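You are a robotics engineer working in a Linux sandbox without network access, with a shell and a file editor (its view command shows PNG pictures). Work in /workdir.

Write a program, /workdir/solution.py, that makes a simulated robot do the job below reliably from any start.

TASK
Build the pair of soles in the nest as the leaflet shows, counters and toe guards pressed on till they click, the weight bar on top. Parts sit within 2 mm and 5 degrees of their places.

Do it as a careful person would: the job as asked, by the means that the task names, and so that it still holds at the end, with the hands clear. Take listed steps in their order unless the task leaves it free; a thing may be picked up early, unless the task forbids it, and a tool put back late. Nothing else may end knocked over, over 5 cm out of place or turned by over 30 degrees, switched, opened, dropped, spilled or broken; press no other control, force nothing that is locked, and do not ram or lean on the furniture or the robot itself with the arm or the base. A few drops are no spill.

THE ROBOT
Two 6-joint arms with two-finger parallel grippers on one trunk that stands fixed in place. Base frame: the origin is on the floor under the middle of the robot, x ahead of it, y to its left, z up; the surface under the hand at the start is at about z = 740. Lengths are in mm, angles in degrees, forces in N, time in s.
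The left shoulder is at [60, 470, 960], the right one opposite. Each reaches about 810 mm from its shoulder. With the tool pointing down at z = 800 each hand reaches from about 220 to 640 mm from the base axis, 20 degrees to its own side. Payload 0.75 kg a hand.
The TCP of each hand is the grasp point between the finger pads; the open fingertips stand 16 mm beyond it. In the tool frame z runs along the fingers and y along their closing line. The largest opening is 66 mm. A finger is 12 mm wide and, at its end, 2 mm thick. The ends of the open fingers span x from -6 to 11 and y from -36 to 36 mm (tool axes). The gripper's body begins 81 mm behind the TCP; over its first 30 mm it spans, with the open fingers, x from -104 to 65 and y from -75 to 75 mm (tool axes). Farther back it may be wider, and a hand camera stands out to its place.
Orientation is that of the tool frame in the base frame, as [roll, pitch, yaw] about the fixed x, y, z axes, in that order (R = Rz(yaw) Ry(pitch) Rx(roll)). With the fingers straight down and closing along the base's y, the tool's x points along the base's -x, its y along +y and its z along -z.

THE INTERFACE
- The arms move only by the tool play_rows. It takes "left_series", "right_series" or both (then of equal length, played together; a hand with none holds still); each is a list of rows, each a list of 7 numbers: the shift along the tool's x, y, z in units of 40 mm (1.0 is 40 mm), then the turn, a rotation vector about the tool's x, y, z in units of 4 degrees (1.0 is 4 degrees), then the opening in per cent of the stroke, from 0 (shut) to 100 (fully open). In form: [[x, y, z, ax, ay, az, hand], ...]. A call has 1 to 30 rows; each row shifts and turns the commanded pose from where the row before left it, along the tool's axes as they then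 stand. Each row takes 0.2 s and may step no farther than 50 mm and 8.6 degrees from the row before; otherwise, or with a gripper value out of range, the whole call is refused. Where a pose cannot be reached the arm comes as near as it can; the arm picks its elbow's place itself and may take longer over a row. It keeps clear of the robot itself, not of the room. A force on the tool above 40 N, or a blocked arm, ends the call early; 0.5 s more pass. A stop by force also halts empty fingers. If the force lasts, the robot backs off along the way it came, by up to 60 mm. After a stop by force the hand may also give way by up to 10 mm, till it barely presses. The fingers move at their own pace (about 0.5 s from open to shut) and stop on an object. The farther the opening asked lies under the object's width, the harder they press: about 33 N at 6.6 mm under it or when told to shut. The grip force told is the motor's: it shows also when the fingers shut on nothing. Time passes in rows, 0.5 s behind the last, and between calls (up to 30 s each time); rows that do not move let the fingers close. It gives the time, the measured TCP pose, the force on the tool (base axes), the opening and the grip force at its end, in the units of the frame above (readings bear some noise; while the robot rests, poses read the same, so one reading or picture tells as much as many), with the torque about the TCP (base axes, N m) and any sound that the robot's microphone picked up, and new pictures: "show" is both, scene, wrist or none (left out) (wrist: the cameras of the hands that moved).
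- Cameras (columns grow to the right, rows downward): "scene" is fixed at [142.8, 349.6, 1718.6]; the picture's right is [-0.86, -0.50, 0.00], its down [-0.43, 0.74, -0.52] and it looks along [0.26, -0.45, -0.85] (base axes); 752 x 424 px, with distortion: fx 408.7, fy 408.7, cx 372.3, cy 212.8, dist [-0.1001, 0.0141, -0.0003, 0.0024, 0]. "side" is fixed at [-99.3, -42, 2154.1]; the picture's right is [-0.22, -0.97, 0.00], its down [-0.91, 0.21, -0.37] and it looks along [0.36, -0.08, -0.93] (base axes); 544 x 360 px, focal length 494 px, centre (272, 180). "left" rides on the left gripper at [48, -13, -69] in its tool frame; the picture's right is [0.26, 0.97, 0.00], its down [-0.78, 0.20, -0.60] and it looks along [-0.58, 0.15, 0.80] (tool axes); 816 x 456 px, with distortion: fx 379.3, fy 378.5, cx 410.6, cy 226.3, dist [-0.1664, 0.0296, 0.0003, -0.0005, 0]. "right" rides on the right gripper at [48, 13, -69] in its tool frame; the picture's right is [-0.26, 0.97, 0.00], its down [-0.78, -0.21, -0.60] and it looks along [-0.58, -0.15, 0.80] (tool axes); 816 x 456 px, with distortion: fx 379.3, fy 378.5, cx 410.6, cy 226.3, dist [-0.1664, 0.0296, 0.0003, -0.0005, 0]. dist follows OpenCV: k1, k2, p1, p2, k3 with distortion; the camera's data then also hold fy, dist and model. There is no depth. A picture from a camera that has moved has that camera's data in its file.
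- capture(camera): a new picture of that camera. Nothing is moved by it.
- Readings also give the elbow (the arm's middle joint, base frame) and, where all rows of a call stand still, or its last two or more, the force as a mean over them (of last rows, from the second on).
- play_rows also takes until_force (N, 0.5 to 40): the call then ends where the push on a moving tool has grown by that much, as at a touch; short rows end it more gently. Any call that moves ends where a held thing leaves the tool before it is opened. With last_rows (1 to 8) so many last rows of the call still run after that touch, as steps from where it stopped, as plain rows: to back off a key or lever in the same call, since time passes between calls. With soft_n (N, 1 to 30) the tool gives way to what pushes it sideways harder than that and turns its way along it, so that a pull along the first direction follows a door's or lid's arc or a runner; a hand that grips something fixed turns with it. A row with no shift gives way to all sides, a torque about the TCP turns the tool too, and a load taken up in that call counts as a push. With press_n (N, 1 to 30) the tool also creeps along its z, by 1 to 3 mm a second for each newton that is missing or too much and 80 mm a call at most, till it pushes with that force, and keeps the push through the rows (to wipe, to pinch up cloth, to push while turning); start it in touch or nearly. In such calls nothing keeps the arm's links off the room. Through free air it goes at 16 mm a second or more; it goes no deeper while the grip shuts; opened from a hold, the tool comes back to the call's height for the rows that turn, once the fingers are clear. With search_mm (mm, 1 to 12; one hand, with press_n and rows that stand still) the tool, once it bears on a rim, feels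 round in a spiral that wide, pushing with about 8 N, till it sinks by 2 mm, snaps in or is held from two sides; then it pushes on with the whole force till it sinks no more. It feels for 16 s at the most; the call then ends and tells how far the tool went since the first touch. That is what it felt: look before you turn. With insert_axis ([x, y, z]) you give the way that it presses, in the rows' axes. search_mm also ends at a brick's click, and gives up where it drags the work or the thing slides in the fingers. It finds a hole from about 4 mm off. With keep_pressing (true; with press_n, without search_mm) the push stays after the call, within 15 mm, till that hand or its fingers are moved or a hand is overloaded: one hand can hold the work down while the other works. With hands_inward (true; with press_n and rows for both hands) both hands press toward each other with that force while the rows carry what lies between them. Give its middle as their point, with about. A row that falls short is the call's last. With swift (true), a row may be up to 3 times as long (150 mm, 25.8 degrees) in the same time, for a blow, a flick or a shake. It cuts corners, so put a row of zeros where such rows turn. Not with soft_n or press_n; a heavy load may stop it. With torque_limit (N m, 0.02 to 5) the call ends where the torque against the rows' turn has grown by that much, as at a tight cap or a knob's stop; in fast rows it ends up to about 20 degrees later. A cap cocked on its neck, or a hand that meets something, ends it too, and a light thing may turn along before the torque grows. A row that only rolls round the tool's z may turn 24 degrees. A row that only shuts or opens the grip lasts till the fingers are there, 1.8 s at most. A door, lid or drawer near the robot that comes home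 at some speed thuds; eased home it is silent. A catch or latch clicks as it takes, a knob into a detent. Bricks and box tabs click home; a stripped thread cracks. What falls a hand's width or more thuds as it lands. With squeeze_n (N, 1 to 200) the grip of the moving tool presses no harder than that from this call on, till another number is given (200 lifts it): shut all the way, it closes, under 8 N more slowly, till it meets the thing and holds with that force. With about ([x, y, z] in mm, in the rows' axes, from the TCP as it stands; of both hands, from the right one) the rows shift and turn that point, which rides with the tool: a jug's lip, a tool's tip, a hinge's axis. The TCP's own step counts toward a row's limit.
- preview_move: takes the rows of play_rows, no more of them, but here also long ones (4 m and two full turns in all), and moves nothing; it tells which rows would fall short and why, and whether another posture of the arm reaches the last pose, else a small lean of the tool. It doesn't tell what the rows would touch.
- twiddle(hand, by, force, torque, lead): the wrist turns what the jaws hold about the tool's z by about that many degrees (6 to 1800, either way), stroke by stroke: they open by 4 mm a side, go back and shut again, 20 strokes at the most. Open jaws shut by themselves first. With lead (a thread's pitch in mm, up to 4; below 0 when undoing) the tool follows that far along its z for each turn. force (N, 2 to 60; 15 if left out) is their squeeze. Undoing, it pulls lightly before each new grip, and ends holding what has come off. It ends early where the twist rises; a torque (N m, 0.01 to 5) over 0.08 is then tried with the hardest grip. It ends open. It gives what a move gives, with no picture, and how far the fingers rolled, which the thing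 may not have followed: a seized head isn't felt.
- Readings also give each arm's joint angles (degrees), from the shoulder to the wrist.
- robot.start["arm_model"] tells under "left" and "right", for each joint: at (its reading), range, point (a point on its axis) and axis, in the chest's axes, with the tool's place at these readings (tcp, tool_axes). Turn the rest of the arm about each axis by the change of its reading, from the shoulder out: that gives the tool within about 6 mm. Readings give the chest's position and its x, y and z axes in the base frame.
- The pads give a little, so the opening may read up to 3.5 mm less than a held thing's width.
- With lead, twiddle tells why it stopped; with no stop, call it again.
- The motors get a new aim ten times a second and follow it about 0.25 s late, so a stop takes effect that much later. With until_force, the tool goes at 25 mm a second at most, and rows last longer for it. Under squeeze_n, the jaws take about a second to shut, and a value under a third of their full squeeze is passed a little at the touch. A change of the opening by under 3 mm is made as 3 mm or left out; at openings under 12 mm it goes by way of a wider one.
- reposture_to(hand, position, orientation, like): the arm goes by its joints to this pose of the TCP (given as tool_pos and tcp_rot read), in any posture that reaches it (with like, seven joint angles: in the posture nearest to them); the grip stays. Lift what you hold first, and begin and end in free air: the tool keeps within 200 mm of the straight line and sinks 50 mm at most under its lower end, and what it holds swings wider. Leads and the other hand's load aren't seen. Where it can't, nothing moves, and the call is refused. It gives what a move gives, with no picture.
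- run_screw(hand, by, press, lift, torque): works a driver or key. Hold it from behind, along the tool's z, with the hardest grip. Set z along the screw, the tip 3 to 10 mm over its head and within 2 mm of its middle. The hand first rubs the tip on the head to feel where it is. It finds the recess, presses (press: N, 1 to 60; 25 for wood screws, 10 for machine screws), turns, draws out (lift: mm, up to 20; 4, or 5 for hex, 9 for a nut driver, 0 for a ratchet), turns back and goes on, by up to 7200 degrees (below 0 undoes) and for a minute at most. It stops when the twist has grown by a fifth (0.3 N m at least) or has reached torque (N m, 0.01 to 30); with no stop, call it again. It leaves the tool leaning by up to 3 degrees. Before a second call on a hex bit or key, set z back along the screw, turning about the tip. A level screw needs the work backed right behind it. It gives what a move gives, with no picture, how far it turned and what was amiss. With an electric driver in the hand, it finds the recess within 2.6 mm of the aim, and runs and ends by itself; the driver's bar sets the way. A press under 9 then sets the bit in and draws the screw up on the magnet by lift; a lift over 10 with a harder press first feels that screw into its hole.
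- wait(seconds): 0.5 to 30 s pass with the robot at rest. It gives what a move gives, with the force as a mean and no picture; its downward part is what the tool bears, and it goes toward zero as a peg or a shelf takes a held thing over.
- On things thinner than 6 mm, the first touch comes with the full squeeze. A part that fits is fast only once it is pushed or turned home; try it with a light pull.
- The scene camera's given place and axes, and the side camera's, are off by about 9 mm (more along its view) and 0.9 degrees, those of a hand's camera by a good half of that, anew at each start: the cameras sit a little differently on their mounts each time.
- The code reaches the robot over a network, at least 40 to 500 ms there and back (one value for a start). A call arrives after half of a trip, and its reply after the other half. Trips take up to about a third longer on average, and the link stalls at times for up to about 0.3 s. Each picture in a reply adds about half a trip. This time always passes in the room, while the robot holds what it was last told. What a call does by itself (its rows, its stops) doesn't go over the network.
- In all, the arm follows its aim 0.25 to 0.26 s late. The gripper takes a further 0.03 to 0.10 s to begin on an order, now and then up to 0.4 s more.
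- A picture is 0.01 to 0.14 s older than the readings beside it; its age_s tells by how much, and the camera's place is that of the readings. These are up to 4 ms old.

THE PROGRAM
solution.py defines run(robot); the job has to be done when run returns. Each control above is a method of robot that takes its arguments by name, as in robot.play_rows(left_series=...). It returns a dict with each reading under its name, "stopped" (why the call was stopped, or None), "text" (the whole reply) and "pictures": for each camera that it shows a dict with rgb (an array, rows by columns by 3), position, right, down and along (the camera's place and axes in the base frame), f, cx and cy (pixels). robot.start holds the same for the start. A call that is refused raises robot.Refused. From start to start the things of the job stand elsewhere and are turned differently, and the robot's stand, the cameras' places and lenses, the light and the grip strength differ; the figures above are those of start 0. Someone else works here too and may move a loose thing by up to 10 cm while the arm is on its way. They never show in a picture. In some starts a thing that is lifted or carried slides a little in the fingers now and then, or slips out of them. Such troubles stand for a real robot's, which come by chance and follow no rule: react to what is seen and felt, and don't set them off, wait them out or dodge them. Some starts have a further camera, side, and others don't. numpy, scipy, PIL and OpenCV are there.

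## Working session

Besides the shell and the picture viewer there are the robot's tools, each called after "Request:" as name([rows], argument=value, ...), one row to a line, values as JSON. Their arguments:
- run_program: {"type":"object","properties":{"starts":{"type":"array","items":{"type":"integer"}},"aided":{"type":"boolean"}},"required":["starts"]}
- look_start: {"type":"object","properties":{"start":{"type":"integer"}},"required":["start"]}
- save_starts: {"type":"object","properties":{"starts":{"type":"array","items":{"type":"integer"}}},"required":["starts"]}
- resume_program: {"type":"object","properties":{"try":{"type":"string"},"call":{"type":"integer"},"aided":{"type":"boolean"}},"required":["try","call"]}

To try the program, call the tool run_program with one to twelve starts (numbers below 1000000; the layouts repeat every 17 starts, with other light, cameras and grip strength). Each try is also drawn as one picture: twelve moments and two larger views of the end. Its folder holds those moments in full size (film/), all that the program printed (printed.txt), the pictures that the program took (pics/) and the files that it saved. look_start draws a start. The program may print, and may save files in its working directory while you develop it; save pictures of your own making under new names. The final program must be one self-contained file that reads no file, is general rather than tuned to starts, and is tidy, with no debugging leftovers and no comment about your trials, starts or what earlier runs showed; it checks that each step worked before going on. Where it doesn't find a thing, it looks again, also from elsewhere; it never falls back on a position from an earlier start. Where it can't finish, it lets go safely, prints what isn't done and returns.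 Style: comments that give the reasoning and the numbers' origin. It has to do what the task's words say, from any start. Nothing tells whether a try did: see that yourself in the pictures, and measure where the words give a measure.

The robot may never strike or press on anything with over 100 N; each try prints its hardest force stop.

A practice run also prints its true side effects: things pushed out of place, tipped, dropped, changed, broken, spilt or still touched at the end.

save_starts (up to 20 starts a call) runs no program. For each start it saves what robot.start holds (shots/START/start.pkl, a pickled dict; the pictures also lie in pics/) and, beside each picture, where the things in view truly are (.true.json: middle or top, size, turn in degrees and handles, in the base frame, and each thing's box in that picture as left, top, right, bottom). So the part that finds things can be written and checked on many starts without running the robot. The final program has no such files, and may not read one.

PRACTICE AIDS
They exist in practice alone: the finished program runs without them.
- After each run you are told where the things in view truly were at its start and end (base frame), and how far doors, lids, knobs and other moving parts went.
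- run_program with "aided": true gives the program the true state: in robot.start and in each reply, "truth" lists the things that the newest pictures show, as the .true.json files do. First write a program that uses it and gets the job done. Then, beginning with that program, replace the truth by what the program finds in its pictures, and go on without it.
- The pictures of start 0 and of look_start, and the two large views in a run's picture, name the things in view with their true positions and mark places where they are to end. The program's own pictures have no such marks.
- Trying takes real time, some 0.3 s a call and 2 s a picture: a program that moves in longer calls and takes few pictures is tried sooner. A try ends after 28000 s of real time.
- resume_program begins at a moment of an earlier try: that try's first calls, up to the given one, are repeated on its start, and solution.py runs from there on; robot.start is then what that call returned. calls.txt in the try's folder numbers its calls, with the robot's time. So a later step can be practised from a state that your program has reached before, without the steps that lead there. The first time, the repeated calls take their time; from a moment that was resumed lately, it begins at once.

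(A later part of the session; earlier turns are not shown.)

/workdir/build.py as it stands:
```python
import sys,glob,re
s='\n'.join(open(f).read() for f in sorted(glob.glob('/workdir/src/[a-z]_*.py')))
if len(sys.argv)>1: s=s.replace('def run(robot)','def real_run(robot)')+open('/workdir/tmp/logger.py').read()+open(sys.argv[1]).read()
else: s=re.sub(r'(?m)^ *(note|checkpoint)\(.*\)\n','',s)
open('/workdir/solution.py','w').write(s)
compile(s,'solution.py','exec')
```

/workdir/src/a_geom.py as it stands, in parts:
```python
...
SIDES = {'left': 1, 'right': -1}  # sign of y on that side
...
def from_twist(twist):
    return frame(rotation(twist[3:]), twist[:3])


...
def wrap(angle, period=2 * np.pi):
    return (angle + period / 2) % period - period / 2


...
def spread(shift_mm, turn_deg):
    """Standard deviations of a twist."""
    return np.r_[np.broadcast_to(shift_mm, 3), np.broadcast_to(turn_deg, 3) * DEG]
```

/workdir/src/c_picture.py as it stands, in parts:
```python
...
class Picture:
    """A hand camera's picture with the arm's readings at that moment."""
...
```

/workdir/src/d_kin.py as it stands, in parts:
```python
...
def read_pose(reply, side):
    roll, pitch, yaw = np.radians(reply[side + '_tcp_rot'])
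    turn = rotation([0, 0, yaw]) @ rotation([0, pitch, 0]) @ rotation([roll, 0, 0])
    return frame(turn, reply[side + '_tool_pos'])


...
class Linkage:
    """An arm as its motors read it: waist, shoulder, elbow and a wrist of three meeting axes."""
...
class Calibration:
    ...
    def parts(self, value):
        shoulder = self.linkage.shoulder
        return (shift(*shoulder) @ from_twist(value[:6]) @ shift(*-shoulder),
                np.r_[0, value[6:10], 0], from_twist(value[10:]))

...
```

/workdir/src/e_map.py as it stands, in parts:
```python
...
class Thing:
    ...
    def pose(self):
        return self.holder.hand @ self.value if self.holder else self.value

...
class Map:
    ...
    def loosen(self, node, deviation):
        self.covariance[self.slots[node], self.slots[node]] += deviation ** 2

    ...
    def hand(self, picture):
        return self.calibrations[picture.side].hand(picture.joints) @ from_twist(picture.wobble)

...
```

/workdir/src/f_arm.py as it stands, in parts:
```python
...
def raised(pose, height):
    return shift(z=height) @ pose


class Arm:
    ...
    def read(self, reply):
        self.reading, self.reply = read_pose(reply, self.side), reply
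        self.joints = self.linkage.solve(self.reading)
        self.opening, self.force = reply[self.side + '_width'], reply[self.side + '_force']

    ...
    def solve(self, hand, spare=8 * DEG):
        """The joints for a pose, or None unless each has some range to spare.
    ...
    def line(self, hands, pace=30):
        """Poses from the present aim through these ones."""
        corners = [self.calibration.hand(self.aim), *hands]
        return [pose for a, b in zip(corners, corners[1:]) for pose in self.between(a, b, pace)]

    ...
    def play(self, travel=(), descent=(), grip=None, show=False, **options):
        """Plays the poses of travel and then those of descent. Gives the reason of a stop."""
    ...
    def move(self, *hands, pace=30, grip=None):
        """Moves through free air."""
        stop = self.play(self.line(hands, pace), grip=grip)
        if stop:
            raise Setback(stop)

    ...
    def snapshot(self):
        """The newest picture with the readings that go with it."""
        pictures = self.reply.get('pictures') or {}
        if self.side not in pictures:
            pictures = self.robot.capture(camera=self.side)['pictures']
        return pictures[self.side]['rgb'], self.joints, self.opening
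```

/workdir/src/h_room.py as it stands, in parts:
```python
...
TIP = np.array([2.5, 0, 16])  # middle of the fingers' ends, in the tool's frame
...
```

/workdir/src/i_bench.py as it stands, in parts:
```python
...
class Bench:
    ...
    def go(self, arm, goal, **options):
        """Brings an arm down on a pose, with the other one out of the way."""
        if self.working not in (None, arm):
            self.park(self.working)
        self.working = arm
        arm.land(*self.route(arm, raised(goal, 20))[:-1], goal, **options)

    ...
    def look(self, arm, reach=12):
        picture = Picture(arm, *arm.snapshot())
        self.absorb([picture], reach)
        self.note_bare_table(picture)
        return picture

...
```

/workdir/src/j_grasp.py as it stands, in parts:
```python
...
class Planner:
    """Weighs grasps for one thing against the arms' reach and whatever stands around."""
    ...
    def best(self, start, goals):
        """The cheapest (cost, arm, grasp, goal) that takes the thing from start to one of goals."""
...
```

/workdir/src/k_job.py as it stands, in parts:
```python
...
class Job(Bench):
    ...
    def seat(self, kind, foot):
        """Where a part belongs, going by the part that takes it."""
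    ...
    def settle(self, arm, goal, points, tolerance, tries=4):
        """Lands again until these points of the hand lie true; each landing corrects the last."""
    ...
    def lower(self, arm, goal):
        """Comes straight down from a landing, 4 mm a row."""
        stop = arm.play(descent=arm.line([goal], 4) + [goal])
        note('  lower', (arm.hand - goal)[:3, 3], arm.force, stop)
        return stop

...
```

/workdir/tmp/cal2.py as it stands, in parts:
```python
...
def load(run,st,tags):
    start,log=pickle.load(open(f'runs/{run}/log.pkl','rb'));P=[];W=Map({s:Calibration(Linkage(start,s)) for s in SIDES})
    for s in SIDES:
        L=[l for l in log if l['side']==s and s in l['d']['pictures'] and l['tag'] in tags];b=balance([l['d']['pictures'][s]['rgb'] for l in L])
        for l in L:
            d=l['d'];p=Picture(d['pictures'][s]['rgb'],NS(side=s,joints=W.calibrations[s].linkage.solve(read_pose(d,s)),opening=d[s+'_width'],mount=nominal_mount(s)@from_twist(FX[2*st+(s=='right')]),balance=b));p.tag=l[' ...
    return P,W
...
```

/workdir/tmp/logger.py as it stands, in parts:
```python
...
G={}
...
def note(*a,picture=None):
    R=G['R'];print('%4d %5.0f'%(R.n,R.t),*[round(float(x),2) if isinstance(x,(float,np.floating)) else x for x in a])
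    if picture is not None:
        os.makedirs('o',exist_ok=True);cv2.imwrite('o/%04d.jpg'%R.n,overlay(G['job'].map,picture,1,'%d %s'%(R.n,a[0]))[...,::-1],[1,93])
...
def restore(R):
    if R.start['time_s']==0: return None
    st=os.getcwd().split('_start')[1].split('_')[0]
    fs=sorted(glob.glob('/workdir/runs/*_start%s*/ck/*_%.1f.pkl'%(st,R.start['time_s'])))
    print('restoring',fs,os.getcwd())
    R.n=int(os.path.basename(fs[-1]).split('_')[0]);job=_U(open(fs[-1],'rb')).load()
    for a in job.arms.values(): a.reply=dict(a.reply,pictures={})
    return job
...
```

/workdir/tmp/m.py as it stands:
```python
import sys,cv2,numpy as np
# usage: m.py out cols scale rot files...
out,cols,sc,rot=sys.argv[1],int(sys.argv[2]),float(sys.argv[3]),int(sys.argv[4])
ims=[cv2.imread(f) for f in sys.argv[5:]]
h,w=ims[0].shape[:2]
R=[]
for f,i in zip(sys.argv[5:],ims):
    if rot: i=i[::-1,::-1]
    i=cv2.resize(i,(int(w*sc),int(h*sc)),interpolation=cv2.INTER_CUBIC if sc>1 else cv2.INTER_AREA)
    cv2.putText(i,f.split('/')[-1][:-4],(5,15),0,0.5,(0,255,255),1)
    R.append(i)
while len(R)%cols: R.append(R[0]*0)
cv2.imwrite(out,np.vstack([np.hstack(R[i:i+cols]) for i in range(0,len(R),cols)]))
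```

```bash
cd /workdir; cat runs/010_start7/out.txt | cut -c1-220 | head -90; tail -n +20 runs/010_start5/out.txt | cut -c1-200 | head -50
```

```text
  34   128 left outsole [374.99 168.69 740.33]
  34   128 right outsole [ 325.5  -268.52  740.33]
  34   128 left midsole [347.85 263.75 739.89]
  34   128 right midsole [ 419.43 -386.56  739.99]
  34   128 shank [492.71 335.12 739.61]
  34   128 shank [ 295.4  -277.95  743.92]
  34   128 heel cushion [530.68 442.42 740.02]
  34   128 heel cushion [ 609.86 -474.76  740.  ]
  34   128 side pad [ 579.68 -328.53  739.97]
  34   128 side pad [248.54 457.39 739.97]
  34   128 ball pad [586.08  73.62 740.08]
  34   128 ball pad [ 546.   -501.2   739.96]
  34   128 left toe guard [714.6  226.24 739.95]
  34   128 right toe guard [ 597.38 -160.84  740.08]
  34   128 left heel counter [566.19 201.54 740.05]
  34   128 right heel counter [ 491.41 -292.66  740.03]
  34   128 left insole [336.77 349.92 750.72]
  34   128 right insole [ 347.02 -475.32  750.73]
  34   128 weight bar [524.01 -56.94 739.6 ]
  34   128 outsole left [374.99 168.69 740.33] cost 2.01 left -20.0
  35   164  view (79, 89) [ 0.38 -2.77  0.01 -0.    0.01  0.06]
  36   166  close (71, 75) [-0.    0.02 -0.   -0.    0.   -0.04] [375.26 165.93 740.33]
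  36   166   settle [ 0.62  0.14 -0.71] 0.6
  37   168   lower [-0.15  0.76  0.33] [-0.6, 0.8, 4.5] None
  38   170  grip 30.0 51.0 30.3 [ 0.15 -0.45  0.59] [0.2, 2.1, 4.6]
  40   172 SETBACK the fingers did not find it
  40   172 outsole left [375.26 165.93 740.33] cost 1.99 left -20.0
  41   174  view (80, 89) [ 2.08 -2.69  0.01 -0.    0.01 -1.96]
  42   176  close (73, 77) [-0.02 -0.01 -0.   -0.    0.   -0.02] [377.22 163.16 740.34]
  42   176   settle [-1.41 -0.74 -0.35] 1.62
  43   178   settle [ 0.39  1.09 -0.04] 1.2
  44   180   lower [-1.14  2.17 -1.25] [-2.2, 2.1, 4.3] None
  45   182  grip 30.2 51.0 30.2 [ 0.02  1.16 -1.44] [-1.3, 3.1, 5.4]
  47   185 SETBACK the fingers did not find it
  47   185 outsole left [377.22 163.16 740.34] cost 2.0 left -20.0
  48   187  view (78, 86) [ 1.59 -0.31  0.   -0.    0.   -1.21]
  49   189  close (73, 77) [ 0.05 -0.    0.   -0.01  0.    0.01] [378.83 162.73 740.34]
  49   189   settle [ 0.56 -3.22  1.48] 3.4
  50   191   settle [ 0.57 -0.03 -0.14] 0.56
  51   193   lower [ 0.86 -0.33  2.02] [0.5, -1.1, 3.1] None
  52   194   lower [-1.72  0.88 -1.84] [-3.6, 4.3, 3.0] None
  53   196  grip 30.2 51.0 31.5 [-0.39  0.53 -1.43] [0.1, 1.0, 2.0]
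  55   198 SETBACK the fingers did not find it
  55   198 outsole left [378.83 162.73 740.34] cost 2.0 left -20.0
  56   200  view (80, 90) [ 2.31  0.34  0.   -0.    0.   -0.95]
  57   202  close (72, 78) [ 0.    0.03 -0.   -0.    0.    0.01] [381.17 162.88 740.34]
  57   202   settle [-1.63 -1.08  0.26] 2.0
  58   205   settle [-0.3   1.12  0.43] 1.21
  59   206   lower [-1.23  2.19 -2.8 ] [-3.4, 3.7, 5.0] None
  60   208  grip 30.5 51.0 29.1 [-0.    1.72 -2.49] [-3.7, 5.2, 6.1]
  62   210 SETBACK the fingers did not find it
  62   210 outsole right [ 325.64 -273.97  740.33] cost 0.76 right 10.0
  65   222  view (83, 83) [ 0.04 -0.26  0.   -0.    0.01 -0.12]
  66   225  close (81, 81) [-0.37 -0.83 -0.   -0.    0.01 -0.03] [ 325.34 -275.07  740.33]
  66   225   settle [0.45 0.45 1.16] 0.66
  67   227   lower [-0.08 -0.66  0.49] [0.4, 1.9, 5.4] None
  68   228  grip 50.7 51.0 32.8 [-0.17 -0.56  0.19] [-1.0, 0.5, 6.6]
  69   232  hover (68, 69) [ 0.01  0.36 -0.14  0.42 -0.17  0.27] off [-0.85 -1.91 17.39  0.1  -0.16 -0.03] 50.7
  70   235  hover (68, 69) [-0.07  0.   -0.1  -0.1  -0.03  0.02] off [-2.54 -2.92  5.24 -0.84  0.46  0.21] 50.7
  70   235   settle [-2.35 -2.68 -1.1 ] 4.17
  71   237   settle [-0.05  1.91  1.02] 2.62
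  72   239   settle [-0.15 -0.26 -0.43] 0.75
  73   241   settle [ 0.65 -0.21  1.05] 0.85
  74   243   settle [-0.78 -1.48 -1.12] 2.34
  75   245   settle [-0.58  0.33 -1.65] 0.99
  76   246   settle end [0.72 1.41 0.91] 1.98
  77   248   lower [1.66 2.09 4.01] [-3.7, -6.6, 5.0] None
  78   249   lower [1.66 2.09 6.01] [-3.7, -6.3, 9.6] None
  79   250   lower [1.77 2.19 7.91] [-5.8, -8.4, 13.1] None
  80   250  down [ 1.93  2.4   3.65  0.71 -0.43 -0.14]
  82   254  after (81, 82) [ 1.36  2.91  2.71  4.03 -0.53 -0.03] [ 376.33 -111.27  750.65]
Traceback (most recent call last):
  File "solution.py", line 1723, in run
    try: main(R)
         ~~~~^^^
  File "solution.py", line 1733, in main
    job.build()
    ~~~~~~~~~^^
  File "solution.py", line 1658, in build
    self.fit_part(kind, foot)
    ~~~~~~~~~~~~~^^^^^^^^^^^^
  File "solution.py", line 1632, in fit_part
    goals = [raised(self.seat(kind, foot) @ turn, short_of(kind)) for turn in turns]
                    ~~~~~~~~~^^^^^^^^^^^^
  File "solution.py", line 1528, in seat
    return self.built['outsole', foot].pose @ shift(z=OUTSOLE_FLOOR)
           ~~~~~~~~~~^^^^^^^^^^^^^^^^^
KeyError: ('outsole', 'left')
  34   140 outsole left [329.08 108.71 740.23] cost 5.3 left -20.0
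  35   177  view (76, 84) [ 0.28  0.1   0.01 -0.    0.    0.03]
  36   180  close (60, 63) [-0.08  0.09 -0.   -0.   -0.01 -0.01] [329.3  108.88 740.24]
  36   180   settle [-0.97  0.8  -0.83] 1.32
  37   182   lower [ 0.52  2.58 -1.98] [-2.0, 5.5, 5.5] None
  38   184  grip 30.9 51.0 29.0 [ 1.1   0.87 -1.72] [-0.2, 1.2, 3.9]
  40   187 SETBACK the fingers did not find it
  40   187 outsole left [329.3  108.88 740.24] cost 5.29 left -20.0
  41   189  view (79, 86) [ 1.07  0.52  0.   -0.   -0.   -1.02]
  42   192  close (63, 66) [ 0.04 -0.01  0.   -0.   -0.   -0.03] [330.44 109.3  740.24]
  42   192   settle [ 0.33 -2.18  1.93] 2.29
  43   194   settle [-0.64 -0.1  -0.91] 0.67
  44   196   lower [ 1.3  -1.24  1.96] [0.8, -2.5, 4.5] None
  45   198   lower [ 0.25  0.97 -0.68] [1.2, -2.1, 4.1] None
  46   200  grip 30.9 51.0 28.9 [-0.24  1.22 -1.74] [-0.2, -1.9, 10.2]
  48   203 SETBACK the fingers did not find it
  48   203 outsole left [330.44 109.3  740.24] cost 5.29 left -20.0
  49   205  view (79, 86) [ 0.56  1.48  0.   -0.    0.   -0.24]
  50   208  close (62, 63) [-0.02 -0.01 -0.   -0.   -0.   -0.01] [331.12 110.71 740.25]
  50   208   settle [ 1.1  -2.   -0.03] 2.36
  51   211   settle [ 0.19  1.53 -0.72] 1.62
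  52   213   settle [-0.49  1.21 -0.89] 1.35
  53   215   lower [-1.08  0.34  1.  ] [-1.7, 1.5, 4.1] None
  54   216   lower [-0.36  0.11 -1.01] [-1.6, 2.8, 3.9] None
  55   218  grip 31.3 51.0 28.0 [ 0.27 -0.59 -1.5 ] [-1.4, 2.5, 2.1]
  57   222 SETBACK the fingers did not find it
  57   222 outsole left [331.12 110.71 740.25] cost 5.28 left -20.0
  58   224  view (77, 85) [ 1.13  0.11  0.   -0.    0.    0.28]
  59   227  close (62, 65) [-0.05 -0.01 -0.01 -0.   -0.    0.02] [332.21 110.69 740.24]
  59   227   settle [ 0.23 -0.4   0.85] 0.43
  60   229   lower [-0.91 -0.22 -0.71] [-2.0, 3.0, 4.3] None
  61   231  grip 31.6 51.0 30.5 [-0.58 -1.14 -0.72] [-0.8, 0.5, 8.4]
  63   234 SETBACK the fingers did not find it
  63   234 outsole right [ 302.33 -325.73  740.26] cost 0.27 right -10.0
  65   243  view (87, 91) [ 0.02  0.75 -0.   -0.    0.   -0.06]
  66   245  close (94, 97) [-0.01  0.04 -0.   -0.01  0.01  0.02] [ 302.27 -324.95  740.25]
  66   245   settle [ 0.7  -1.31 -0.95] 1.53
  67   248   settle [0.6  0.09 0.48] 0.68
  68   250   lower [-2.8  -1.19 -0.26] [-4.6, -3.7, 3.4] None
  69   252  grip 31.3 51.0 28.7 [-2.12 -0.69 -0.26] [0.1, -0.4, 5.2]
  71   256 SETBACK the fingers did not find it
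  71   256 outsole right [ 302.27 -324.95  740.25] cost 0.77 right 10.0
  73   266  view (77, 78) [ 1.23 -0.93 -0.   -0.    0.01  0.49]
  74   268  close (78, 78) [ 0.06  0.01 -0.   -0.    0.01  0.02] [ 303.63 -325.75  740.25]
  74   268   settle [ 0.43 -0.26 -0.21] 0.54
  75   271   lower [1.04 0.12 0.39] [1.5, 0.1, 4.0] None
  76   273  grip 30.6 51.0 28.0 [ 0.43 -0.48 -0.32] [0.5, -1.6, 3.4]
  78   276 SETBACK the fingers did not find it
  78   276 outsole right [ 303.63 -325.75  740.25] cost 0.77 right 10.0
  79   278  view (79, 79) [ 0.09 -0.18  0.   -0.    0.   -0.07]
```

```bash
cd /workdir; python tmp/m.py tmp/a.png 2 0.9 0 runs/010_start7/o/00{35,36,66,70,80,82}.jpg; sed -n 34,42p runs/010_start7/calls.txt | cut -c1-300
```

```text
34 128.2 s play_rows
35 164.0 s play_rows
36 166.2 s play_rows
37 168.0 s play_rows
38 170.1 s play_rows
39 171.1 s play_rows
40 172.2 s play_rows
41 174.2 s play_rows
42 176.4 s play_rows
```

View /workdir/tmp/a.png

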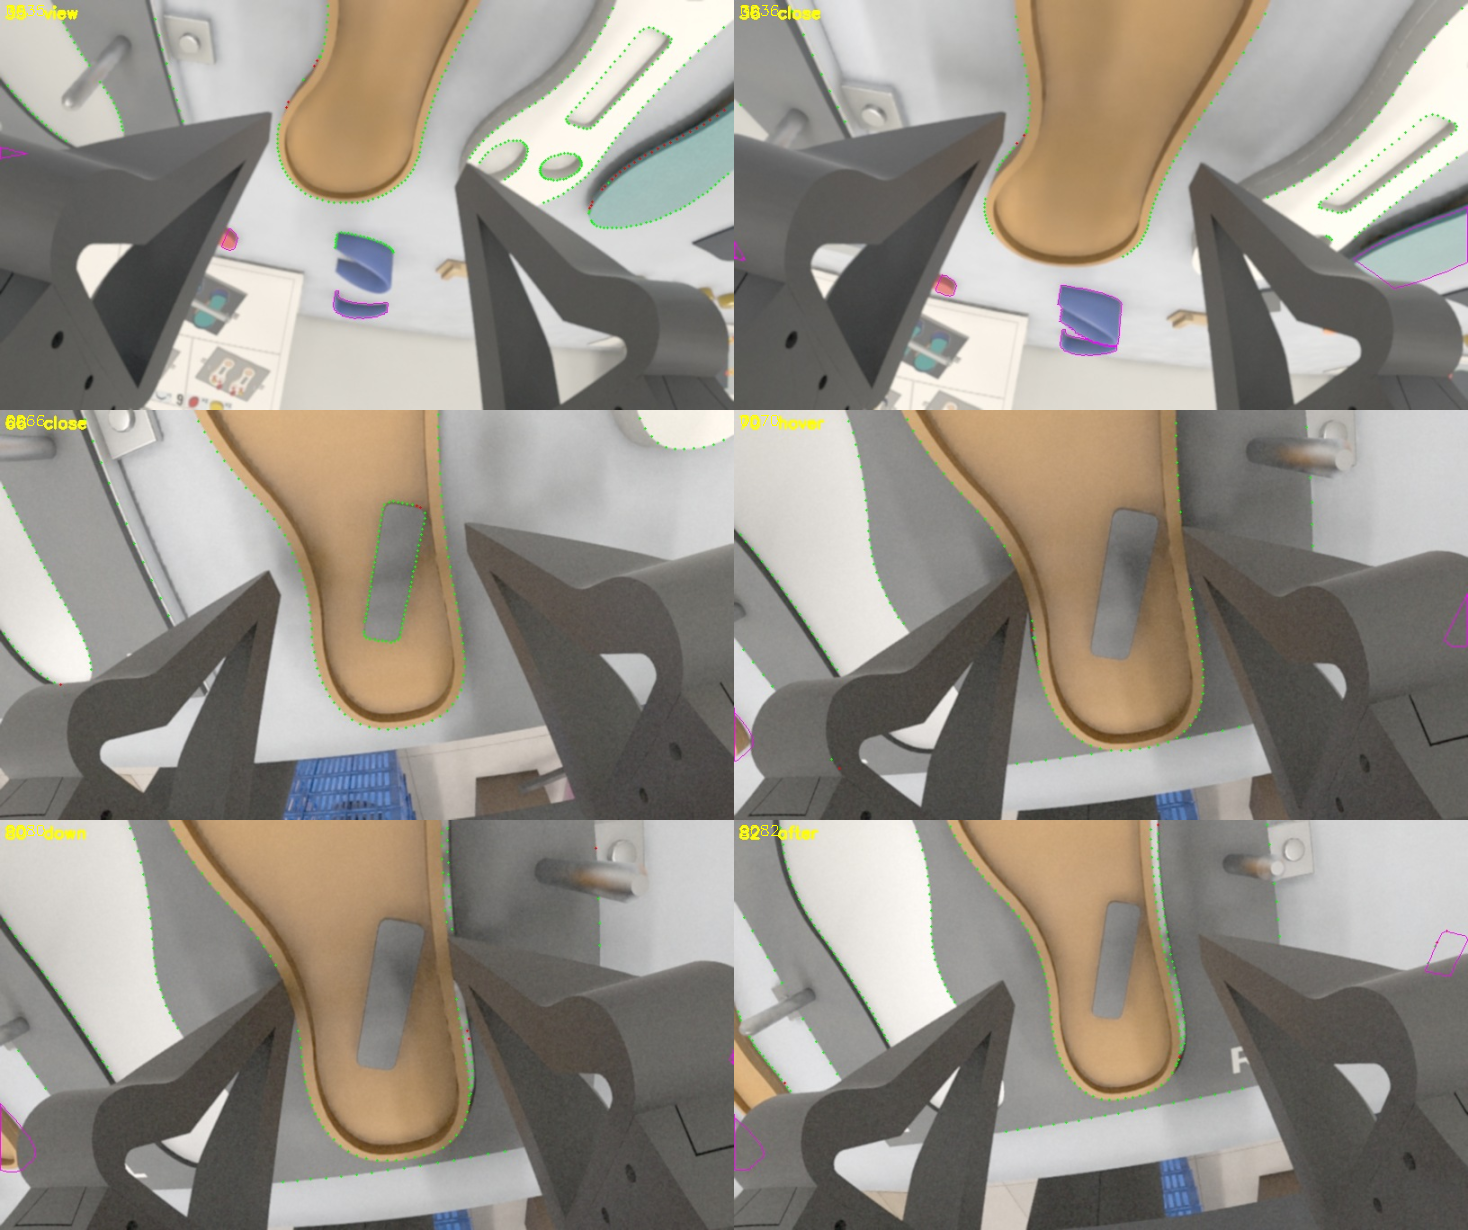

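```bash
cd /workdir; cat > tmp/jl.py <<'E'
UPTO='f';exec(open('/workdir/tmp/dev.py').read())
def joints_log(run):
    S,L=pickle.load(open(run+'/log.pkl','rb'));S0=S
    K={s:Linkage(S,s) for s in SIDES};C={s:read_pose(S,s) for s in SIDES};out=[]
    for n,(name,kw,r) in enumerate(L,1):
        for s in SIDES:
            if s+'_series' in kw:
                path=[K[s].solve(C[s])]
                for row in kw[s+'_series']:
                    C[s]=C[s]@from_twist(np.array(row[:6])*spread(40,4));path.append(K[s].solve(C[s]))
                q=np.radians(np.array(r[s+'_joint angles'])[[0,1,3,4,5,6]]);q=K[s].solve(read_pose(r,s))
                out.append((n,s,np.array(path),q,C[s][:3,3]-read_pose(r,s)[:3,3],r))
    return out,K
if __name__=='__main__':
    out,K=joints_log(sys.argv[1]);a,b=map(int,sys.argv[2:4])
    for n,s,P,q,d,r in out:
        if a<=n<=b:
            k=min(6,len(P)-1)
            print(n,s[0],'q',np.degrees(q).round(0),'cmd-q',np.degrees(wrap(P[-1]-q)),'last',np.degrees(P[-1]-P[-1-k]),'xyz',d)
E
python tmp/jl.py runs/010_start7 35 82 | cut -c1-200
```

```text
35 l q [-54.  21. 115.  31.  36. -69.] cmd-q [-0.07  0.45  0.66 -0.17 -0.49  0.21] last [ -0.47   3.74   1.82   4.71  -2.23 -10.87] xyz [-3.7   2.53 -6.14]
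36 l q [-54.  27. 116.  36.  29. -76.] cmd-q [-0.31  0.42  0.61  0.11 -0.14 -0.26] last [-0.23  6.24  1.2   5.53 -6.2  -6.88] xyz [-4.85  2.79 -5.28]
37 l q [-54.  29. 116.  38.  28. -78.] cmd-q [-0.41  0.54  0.55  0.51 -0.21 -0.51] last [-0.21  1.86 -0.05  2.22 -1.25 -2.63] xyz [-4.82  2.13 -5.59]
38 l q [-54.  29. 116.  39.  28. -79.] cmd-q [-0.2   0.48  0.6  -0.33 -0.17  0.36] last [0. 0. 0. 0. 0. 0.] xyz [-5.12  3.43 -5.89]
39 l q [-55.  29. 116.  39.  28. -79.] cmd-q [-0.18 -0.7   0.55 -0.21 -0.13  0.26] last [-0.11 -1.14  0.01  0.46  0.03 -0.64] xyz [-2.3   0.1   2.79]
40 l q [-55.  22. 116.  32.  34. -71.] cmd-q [-0.29 -1.86  0.32  0.08  0.45 -0.01] last [-0.08 -7.48 -0.48 -7.05  6.79  8.04] xyz [-0.16 -1.97 11.91]
41 l q [-54.  20. 115.  31.  36. -69.] cmd-q [-0.09  0.52  0.63 -0.11 -0.19  0.13] last [ 0.24  0.35 -0.23 -1.26  0.83  1.77] xyz [-3.88  3.53 -6.53]
42 l q [-54.  27. 116.  36.  29. -74.] cmd-q [ 0.12  0.51  0.69  0.17 -0.36  0.29] last [ 0.59  6.4   0.89  5.42 -7.   -4.14] xyz [-3.    4.87 -6.18]
43 l q [-54.  27. 116.  36.  28. -73.] cmd-q [ 0.04  0.57  0.51 -0.22 -0.26  0.1 ] last [ 0.22 -0.05  0.04  0.2  -0.15  0.28] xyz [-3.39  3.79 -6.15]
44 l q [-54.  29. 116.  38.  27. -76.] cmd-q [-0.07  0.55  0.3   0.21 -0.38 -0.22] last [-0.1   2.   -0.2   1.72 -1.49 -2.57] xyz [-2.43  1.7  -4.9 ]
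45 l q [-54.  29. 116.  39.  27. -76.] cmd-q [-0.09  0.46  0.27 -0.63  0.1   0.56] last [0. 0. 0. 0. 0. 0.] xyz [-3.53  2.8  -4.7 ]
46 l q [-54.  29. 117.  38.  26. -76.] cmd-q [-0.1  -0.45  0.23  0.07  0.1  -0.23] last [ 0.12 -0.96  0.24  0.43 -0.37 -0.48] xyz [-0.52  0.03  2.39]
47 l q [-54.  22. 117.  31.  32. -67.] cmd-q [ 0.01 -1.46  0.03 -0.17  0.39  0.2 ] last [ 0.2  -7.65 -0.19 -7.92  6.53  9.07] xyz [ 1.66 -1.58 10.06]
48 l q [-54.  20. 116.  30.  35. -67.] cmd-q [-0.16  0.59 -0.01 -0.09 -0.26  0.19] last [-0.24  0.33 -0.74 -0.54  1.53  0.71] xyz [-1.63 -0.62 -4.15]
49 l q [-54.  27. 116.  36.  28. -72.] cmd-q [-0.04  0.64  0.28  0.1  -0.1  -0.03] last [ 0.18  6.28  0.34  5.9  -6.71 -5.17] xyz [-2.44  2.77 -5.64]
50 l q [-53.  27. 116.  36.  28. -71.] cmd-q [-0.07  0.53  0.47  0.19 -0.31 -0.39] last [ 0.15  0.04  0.31  0.16  0.15 -0.21] xyz [-3.04  2.81 -5.47]
51 l q [-53.  28. 116.  39.  26. -75.] cmd-q [-0.06  0.82  0.39 -0.23 -0.3   0.06] last [-0.04  1.84  0.16  2.29 -1.79 -2.81] xyz [-4.02  3.27 -7.51]
52 l q [-53.  29. 116.  37.  26. -74.] cmd-q [-0.01  0.65  0.32  0.31 -0.39 -0.15] last [ 0.01  0.28 -0.07 -0.48  0.01  0.51] xyz [-2.33  2.37 -5.64]
53 l q [-53.  29. 116.  38.  26. -74.] cmd-q [-0.12  0.67  0.29 -0.21 -0.07  0.23] last [0. 0. 0. 0. 0. 0.] xyz [-3.63  2.77 -6.04]
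54 l q [-53.  29. 116.  38.  26. -74.] cmd-q [-0.05 -0.25  0.3   0.09 -0.29 -0.21] last [ 0.07 -0.92  0.1  -0.03 -0.22 -0.17] xyz [-0.9  -0.08  0.76]
55 l q [-53.  22. 116.  30.  33. -65.] cmd-q [-0.04 -1.25 -0.05  0.13  0.11 -0.28] last [ 0.06 -7.58 -0.37 -7.87  6.91  8.9 ] xyz [ 2.15 -2.74  9.25]
56 l q [-53.  20. 115.  30.  34. -65.] cmd-q [-0.14  0.53  0.42 -0.07 -0.26  0.17] last [-0.05  0.21 -0.38 -0.29  1.02  0.69] xyz [-3.25  1.8  -5.6 ]
57 l q [-53.  26. 116.  35.  27. -70.] cmd-q [ 0.05  0.67  0.28  0.14 -0.13  0.11] last [ 0.33  6.1   0.69  6.   -6.57 -5.37] xyz [-2.03  3.28 -5.85]
58 l q [-53.  26. 116.  36.  28. -70.] cmd-q [ 0.04  0.82  0.11  0.03 -0.24  0.04] last [ 0.21  0.12 -0.15  0.13  0.15  0.02] xyz [-1.77  2.15 -6.3 ]
59 l q [-53.  29. 116.  38.  26. -73.] cmd-q [ 0.06  0.52 -0.07 -0.23 -0.34  0.28] last [-0.03  2.1  -0.2   2.09 -1.7  -2.52] xyz [-0.71  0.09 -3.52]
60 l q [-53.  29. 116.  38.  26. -73.] cmd-q [-0.04  0.49  0.01 -0.47 -0.17  0.59] last [0. 0. 0. 0. 0. 0.] xyz [-1.91  0.59 -3.82]
61 l q [-53.  29. 116.  38.  26. -73.] cmd-q [-0.02 -0.28  0.16  0.52 -0.33 -0.38] last [ 0.07 -0.74  0.09  0.53 -0.06 -0.58] xyz [ 0.56 -0.99  1.78]
62 l q [-53.  23. 116.  30.  32. -64.] cmd-q [-0.19 -1.64  0.08 -0.07  0.35  0.06] last [ 0.1  -7.54 -0.46 -8.08  6.93  9.07] xyz [ 0.93 -2.87 11.38]
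63 l q [ 10. -15. 118.   3.  78.  14.] cmd-q [ 0.15 -0.09 -0.71  1.12  0.51 -0.  ] last [ 34.03  -5.7  -11.09  -3.58  24.82  33.54] xyz [0.67 4.69 4.26]
64 r q [  45.    3.  132.  -16.   38. -116.] cmd-q [ 0.24  0.32  0.68 -0.72 -0.04  0.25] last [  7.59   6.     0.83  -1.67 -11.24 -25.12] xyz [-3.38 -3.62 -4.19]
65 r q [  46.    8.  133.  -17.   32. -119.] cmd-q [-0.04  0.44  0.47 -0.67  0.18  0.61] last [ 0.91  5.3   0.9  -1.37 -6.13 -3.04] xyz [-2.35 -4.69 -3.91]
66 r q [  46.   16.  135.  -22.   24. -114.] cmd-q [-0.12  0.64  0.6  -0.87 -0.02  0.68] last [-0.02  7.88  1.15 -5.02 -8.2   5.85] xyz [-3.27 -5.85 -4.97]
67 r q [  46.   19.  135.  -25.   22. -111.] cmd-q [-0.18  0.78  0.54 -0.59 -0.21  0.24] last [-0.06  2.65  0.12 -2.14 -2.52  2.19] xyz [-3.39 -5.45 -5.47]
68 r q [  46.   19.  135.  -25.   21. -111.] cmd-q [-0.21  0.72  0.54 -0.53 -0.16  0.14] last [0. 0. 0. 0. 0. 0.] xyz [-3.29 -5.55 -5.17]
69 r q [  57.   34.   97.  -16.   46. -109.] cmd-q [-0.03  0.68  0.45  0.01 -0.27 -0.28] last [-0.03  5.4   0.99 -0.95 -4.98  1.37] xyz [-2.33 -3.55 -7.31]
70 r q [  57.   35.   96.  -16.   45. -109.] cmd-q [-0.07  0.55  0.28 -0.1  -0.82  0.02] last [ 0.01  1.56 -0.62 -0.06 -0.76  0.15] xyz [-0.28 -0.91 -5.39]
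71 r q [  57.   35.   96.  -16.   44. -109.] cmd-q [-0.12  0.69  0.25 -0.34 -0.43  0.31] last [-0.09 -0.06 -0.11 -0.04 -0.76  0.27] xyz [-0.12 -2.83 -6.35]
72 r q [  56.   35.   96.  -16.   44. -109.] cmd-q [-0.08  0.68  0.16 -0.43 -0.32  0.17] last [-0.05  0.14 -0.03 -0.23  0.39  0.29] xyz [ 0.04 -2.55 -5.89]
73 r q [  56.   35.   96.  -16.   44. -109.] cmd-q [-0.02  0.86  0.05 -0.34 -0.21  0.32] last [ 0.04 -0.   -0.09 -0.1   0.11 -0.15] xyz [-0.6  -2.37 -6.95]
74 r q [  57.   35.   96.  -16.   45. -109.] cmd-q [-0.12  0.72  0.04 -0.   -0.59 -0.18] last [ 0.06  0.18 -0.11  0.1   0.1   0.15] xyz [ 0.06 -0.9  -5.9 ]
75 r q [  57.   35.   96.  -16.   45. -109.] cmd-q [-0.21  0.44  0.18  0.03 -0.64 -0.08] last [-0.1  -0.14 -0.01  0.34 -0.38 -0.51] xyz [ 0.62 -1.22 -4.27]
76 r q [  56.   35.   96.  -16.   44. -109.] cmd-q [-0.17  0.51  0.27 -0.16 -0.39  0.19] last [-0.09 -0.28  0.14  0.03 -0.06  0.11] xyz [-0.01 -2.64 -5.12]
77 r q [  56.   36.   96.  -16.   43. -109.] cmd-q [-0.13  1.01  0.24 -0.15 -0.05  0.01] last [ 0.04  0.97  0.12 -0.41 -0.66  0.55] xyz [-1.59 -4.85 -9.09]
78 r q [  56.   36.   96.  -16.   43. -109.] cmd-q [-0.13  1.27  0.25 -0.21 -0.3   0.1 ] last [-0.    0.25  0.   -0.06 -0.25  0.08] xyz [ -1.63  -4.84 -11.1 ]
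79 r q [  56.   36.   96.  -16.   43. -109.] cmd-q [-0.13  1.49  0.29 -0.27 -0.56  0.18] last [-0.    0.26  0.   -0.06 -0.25  0.08] xyz [ -1.77  -4.94 -13.  ]
81 r q [  56.   36.   96.  -16.   43. -109.] cmd-q [-0.19  0.8   0.38 -0.28 -0.55  0.12] last [0. 0. 0. 0. 0. 0.] xyz [-0.47 -3.94 -7.8 ]
82 r q [  57.   31.   96.  -15.   49. -110.] cmd-q [-0.17  0.85  0.15  0.05 -0.38 -0.51] last [-0.    1.14 -0.07  0.04  0.24 -0.06] xyz [-0.31 -2.28 -7.47]
```

```bash
cd /workdir; cat > tmp/x4.py <<'E'
def main(robot):
    job=G['job']=restore(robot)
    thing=job.parts[0];P=Planner(job,thing);_,arm,grasp,_=P.best(thing.pose,[job.seat('outsole','left')])
    job.go(arm,raised(thing.pose@grasp.hand,55),grip=grasp.opening,show=True);job.map.loosen(thing,spread((1.5,1.5,0),(0,0,1)));job.look(arm)
    goal=thing.pose@grasp.hand
    job.settle(arm,raised(goal,12),TIP[None],1.5);job.lower(arm,goal)
    for sq in (3,6,12,33):
        arm.play(grip=0,squeeze_n=sq);arm.play(show=True);note('sq',sq,arm.opening,arm.reply['left_grasp_force'],(arm.hand-goal)[:3,3],picture=Picture(arm,*arm.snapshot()))
    print(arm.reply['text'])
    arm.play(grip=62,squeeze_n=200);arm.move(raised(arm.hand,60))
    g=raised(job.seat('outsole','left')@grasp.hand,70);job.go(arm,g)
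    for name,prof in dict(std=[12.8,7.2,2.4,0,0],slow=[12,8,6,4.5,3,2,1.3,0.6,0,0],fast=[8,0,0],lin=[12,8,4,0,0],vslow=[10,6,4,3.5,3,2.5,2,1.5,1,.5,0,0]).items():
        Q=[];X=[]
        for k in range(8):
            arm.play(arm.line([raised(g,16)]),[raised(g,h) for h in prof]);Q.append(np.degrees(arm.joints));X.append(arm.hand[:3,3])
        print(name,'q',np.std(Q,0),'xyz',np.std(X,0),np.mean(X,0)-g[:3,3]);print((np.array(X)-np.mean(X,0)).T)
    for k in range(12):
        arm.play(descent=[raised(g,-0.4*(k+1))]);print(k,(arm.hand-g)[:3,3],np.degrees(arm.joints-arm.aim))
    for k in range(3):
        arm.play();print(k,(arm.hand-g)[:3,3],np.degrees(arm.joints-arm.aim))
E
python build.py tmp/x4.py
```

```text
(no output)
```

Request:
resume_program(try="010_start7", call=34)

```text
start 7: the program ran to its end; ended at 264 s after 70 calls; force stops 0; side effects: none; picture: runs/011_start7/film.png
truly, at the start (base frame, mm): left outsole middle [370.0, 170.0, 745.0], turned -92.0 degrees; left midsole middle [343.0, 265.0, 747.0], turned -90.0 degrees; heel cushion middle [526.0, 444.0, 744.0], turned -168.0 degrees; ball pad middle [582.0, 76.0, 744.0], turned 92.0 degrees; side pad middle [244.0, 459.0, 744.0], turned -6.0 degrees; shank middle [488.0, 337.0, 742.0], turned -51.0 degrees; left insole middle [333.0, 352.0, 752.0], turned -88.0 degrees; right outsole middle [322.0, -267.0, 745.0], turned -88.0 degrees; right midsole middle [416.0, -385.0, 747.0], turned -91.0 degrees; heel cushion middle [606.0, -473.0, 744.0], turned 21.0 degrees; ball pad middle [542.0, -499.0, 744.0], turned 108.0 degrees; side pad middle [576.0, -326.0, 744.0], turned -128.0 degrees; shank middle [291.0, -276.0, 746.0], turned -111.0 degrees; right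 insole middle [343.0, -473.0, 752.0], turned -90.0 degrees; weight bar middle [520.0, -55.0, 746.0], turned -90.0 degrees; left heel counter middle [562.0, 203.0, 757.0], turned 168.0 degrees
truly, at the end (base frame, mm): left outsole middle [372.0, 170.0, 745.0], turned -93.0 degrees; left midsole middle [343.0, 265.0, 747.0], turned -90.0 degrees; heel cushion middle [526.0, 444.0, 744.0], turned -168.0 degrees; ball pad middle [582.0, 76.0, 744.0], turned 92.0 degrees; side pad middle [244.0, 459.0, 744.0], turned -6.0 degrees; shank middle [488.0, 337.0, 742.0], turned -51.0 degrees; left insole middle [333.0, 352.0, 752.0], turned -88.0 degrees; right outsole middle [322.0, -267.0, 745.0], turned -88.0 degrees; right midsole middle [416.0, -385.0, 747.0], turned -91.0 degrees; heel cushion middle [606.0, -473.0, 744.0], turned 21.0 degrees; ball pad middle [542.0, -499.0, 744.0], turned 108.0 degrees; side pad middle [576.0, -326.0, 744.0], turned -128.0 degrees; shank middle [291.0, -276.0, 746.0], turned -111.0 degrees; right insole middle [343.0, -473.0, 752.0], turned -90.0 degrees; weight bar middle [520.0, -55.0, 746.0], turned -90.0 degrees; left heel counter middle [562.0, 203.0, 757.0], turned 168.0 degrees
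```

```bash
cd /workdir; ls runs | tail -2; cat runs/011*/out.txt | cut -c1-200
```

```text
010_start7
011_start7
restoring ['/workdir/runs/010_start7/ck/0034_128.2.pkl'] /workdir/runs/011_start7
  35   134   settle [ 1.87  0.66 43.72] 1.98
  36   136   settle [ 2.7  -2.2   0.41] 3.69
  37   138   settle [-0.93  0.31  0.97] 0.96
  38   140   lower [-2.27  0.07 -0.5 ] [-2.4, 1.4, 3.7] None
  40   143 sq 3 46.5 2.8 [-2.05 -0.25 -0.88]
  42   145 sq 6 44.5 4.1 [-1.65 -0.33 -0.79]
  44   148 sq 12 38.1 10.7 [-1.22 -0.34 -0.86]
  46   150 sq 33 30.2 29.7 [-0.95 -0.34 -0.68]
time_s: 150.3
left_tool_pos: [347.2, 167.5, 763.8]
left_tcp_rot: [176.9, 20.6, 170.2]
left_force: [-0.2, 1.6, 3.3]
left_mean force: [-0.25, 1.41, 2.75]
left_wrist_torque: [-0.08, 0.14, 0.09]
left_width: 30.2
left_grasp_force: 29.7
left_joint angles: [54.3, 28.7, 0.0, 115.7, -37.5, 27.9, 77.3]
left_elbow: [174.0, 310.0, 1194.9]
right_tool_pos: [324.6, -521.3, 996.3]
right_tcp_rot: [-176.3, -1.1, 175.3]
right_force: [3.6, -1.4, -0.6]
right_mean force: [2.46, -0.22, -0.6]
right_wrist_torque: [-0.04, -0.02, 0.06]
right_width: 66.1
right_grasp_force: 0.1
right_joint angles: [-8.2, -14.9, 0.0, 118.3, -3.8, 77.5, -2.7]
right_elbow: [41.0, -467.0, 1265.0]
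left joints allow a turn about the tool's z of: [250.0, -100.0]
chest position: [-0.0, -0.2, 960.1]
chest axes: [[1.0, 0.0, 0.0], [0.0, 1.0, 0.0], [0.0, 0.0, 1.0]]
std q [0.03 0.14 0.18 0.15 0.23 0.17] xyz [0.4  0.43 1.28] [-0.04 -3.24  1.93]
[[ 0.78  0.13 -0.13 -0.22  0.26  0.17 -0.35 -0.63]
 [ 0.69  0.22 -0.36 -0.67  0.28 -0.46  0.03  0.27]
 [-1.65  0.74  1.28  1.1   0.84  0.76 -0.83 -2.24]]
slow q [0.06 0.07 0.13 0.06 0.08 0.15] xyz [0.65 0.53 0.93] [-1.12 -1.88  0.03]
[[-0.88 -0.58 -0.67  0.94  0.93  0.01  0.02  0.23]
 [ 0.41 -0.29 -0.51 -0.3  -0.71  1.    0.29  0.12]
 [-1.56 -0.47 -0.24  0.86  1.65 -0.75  0.07  0.45]]
fast q [0.01 0.1  0.23 0.16 0.33 0.19] xyz [0.47 0.81 0.52] [-0.96 -1.59  0.27]
[[-0.72  0.88  0.01  0.32 -0.32  0.04  0.27 -0.47]
 [ 0.84  0.37 -0.86 -1.56 -0.3   0.91  0.02  0.57]
 [-1.07  0.78  0.33  0.03 -0.47  0.09  0.    0.31]]
lin q [0.03 0.11 0.21 0.11 0.17 0.25] xyz [0.28 0.55 0.68] [-1.4  -1.62 -0.09]
[[ 0.5  -0.21  0.12  0.38 -0.1  -0.31 -0.2  -0.2 ]
 [ 0.68  0.83 -0.15 -0.06 -0.97 -0.49  0.04  0.12]
 [-0.74  0.29  0.09  1.25  0.66 -0.12 -0.72 -0.71]]
vslow q [0.06 0.03 0.3  0.15 0.32 0.24] xyz [0.66 0.85 1.3 ] [ 0.35 -0.17 -1.79]
[[-0.85 -1.14  0.54  0.24 -0.37  0.33  0.78  0.47]
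 [-1.26 -0.92 -0.33 -0.12  0.36 -0.11  0.84  1.54]
 [ 1.31  0.    0.97  0.57  0.09  1.26 -1.8  -2.4 ]]
0 [ 0.75  0.99 -4.87] [ 0.14  0.21  0.51  0.05 -0.79 -0.55]
1 [ 0.53  1.17 -5.06] [ 0.15  0.23  0.42 -0.03 -0.59 -0.48]
2 [ 0.53  1.17 -5.06] [ 0.15  0.2   0.4  -0.04 -0.54 -0.46]
3 [ 0.64  1.27 -5.16] [ 0.16  0.16  0.4  -0.05 -0.52 -0.43]
4 [ 0.64  1.17 -5.16] [ 0.16  0.15  0.35 -0.06 -0.45 -0.41]
5 [ 0.64  1.17 -5.26] [ 0.16  0.12  0.33 -0.07 -0.42 -0.39]
6 [ 0.84  1.18 -5.56] [ 0.18  0.13  0.3  -0.08 -0.4  -0.36]
7 [ 0.74  1.28 -5.87] [ 0.16  0.13  0.27 -0.05 -0.31 -0.29]
8 [ 0.74  1.48 -6.07] [ 0.17  0.08  0.33 -0.05 -0.32 -0.29]
9 [ 0.64  1.59 -6.27] [ 0.16  0.04  0.37 -0.05 -0.32 -0.3 ]
10 [ 0.44  1.48 -6.86] [ 0.16  0.1   0.26 -0.15 -0.21 -0.32]
11 [ 0.25  1.9  -8.16] [ 0.15  0.13  0.4  -0.08 -0.29 -0.33]
0 [ 0.35  1.7  -8.26] [ 0.15  0.18  0.32 -0.09 -0.27 -0.32]
1 [ 0.35  1.6  -8.46] [ 0.14  0.22  0.3  -0.09 -0.28 -0.33]
2 [ 0.35  1.6  -8.56] [ 0.14  0.23  0.3  -0.09 -0.29 -0.33]
cpu 0.555559897 sim 264.2
```

```bash
cd /workdir; python tmp/m.py tmp/a.png 2 0.9 0 runs/011_start7/o/00{40,42,44,46}.jpg; ls runs/011_start7/pics | tail -5; tail -3 runs/011_start7/calls.txt
```

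```text
062_left.png
064_left.json
064_left.png
066_left.json
066_left.png
102 262.3 s play_rows
103 263.3 s play_rows
104 264.2 s play_rows
```

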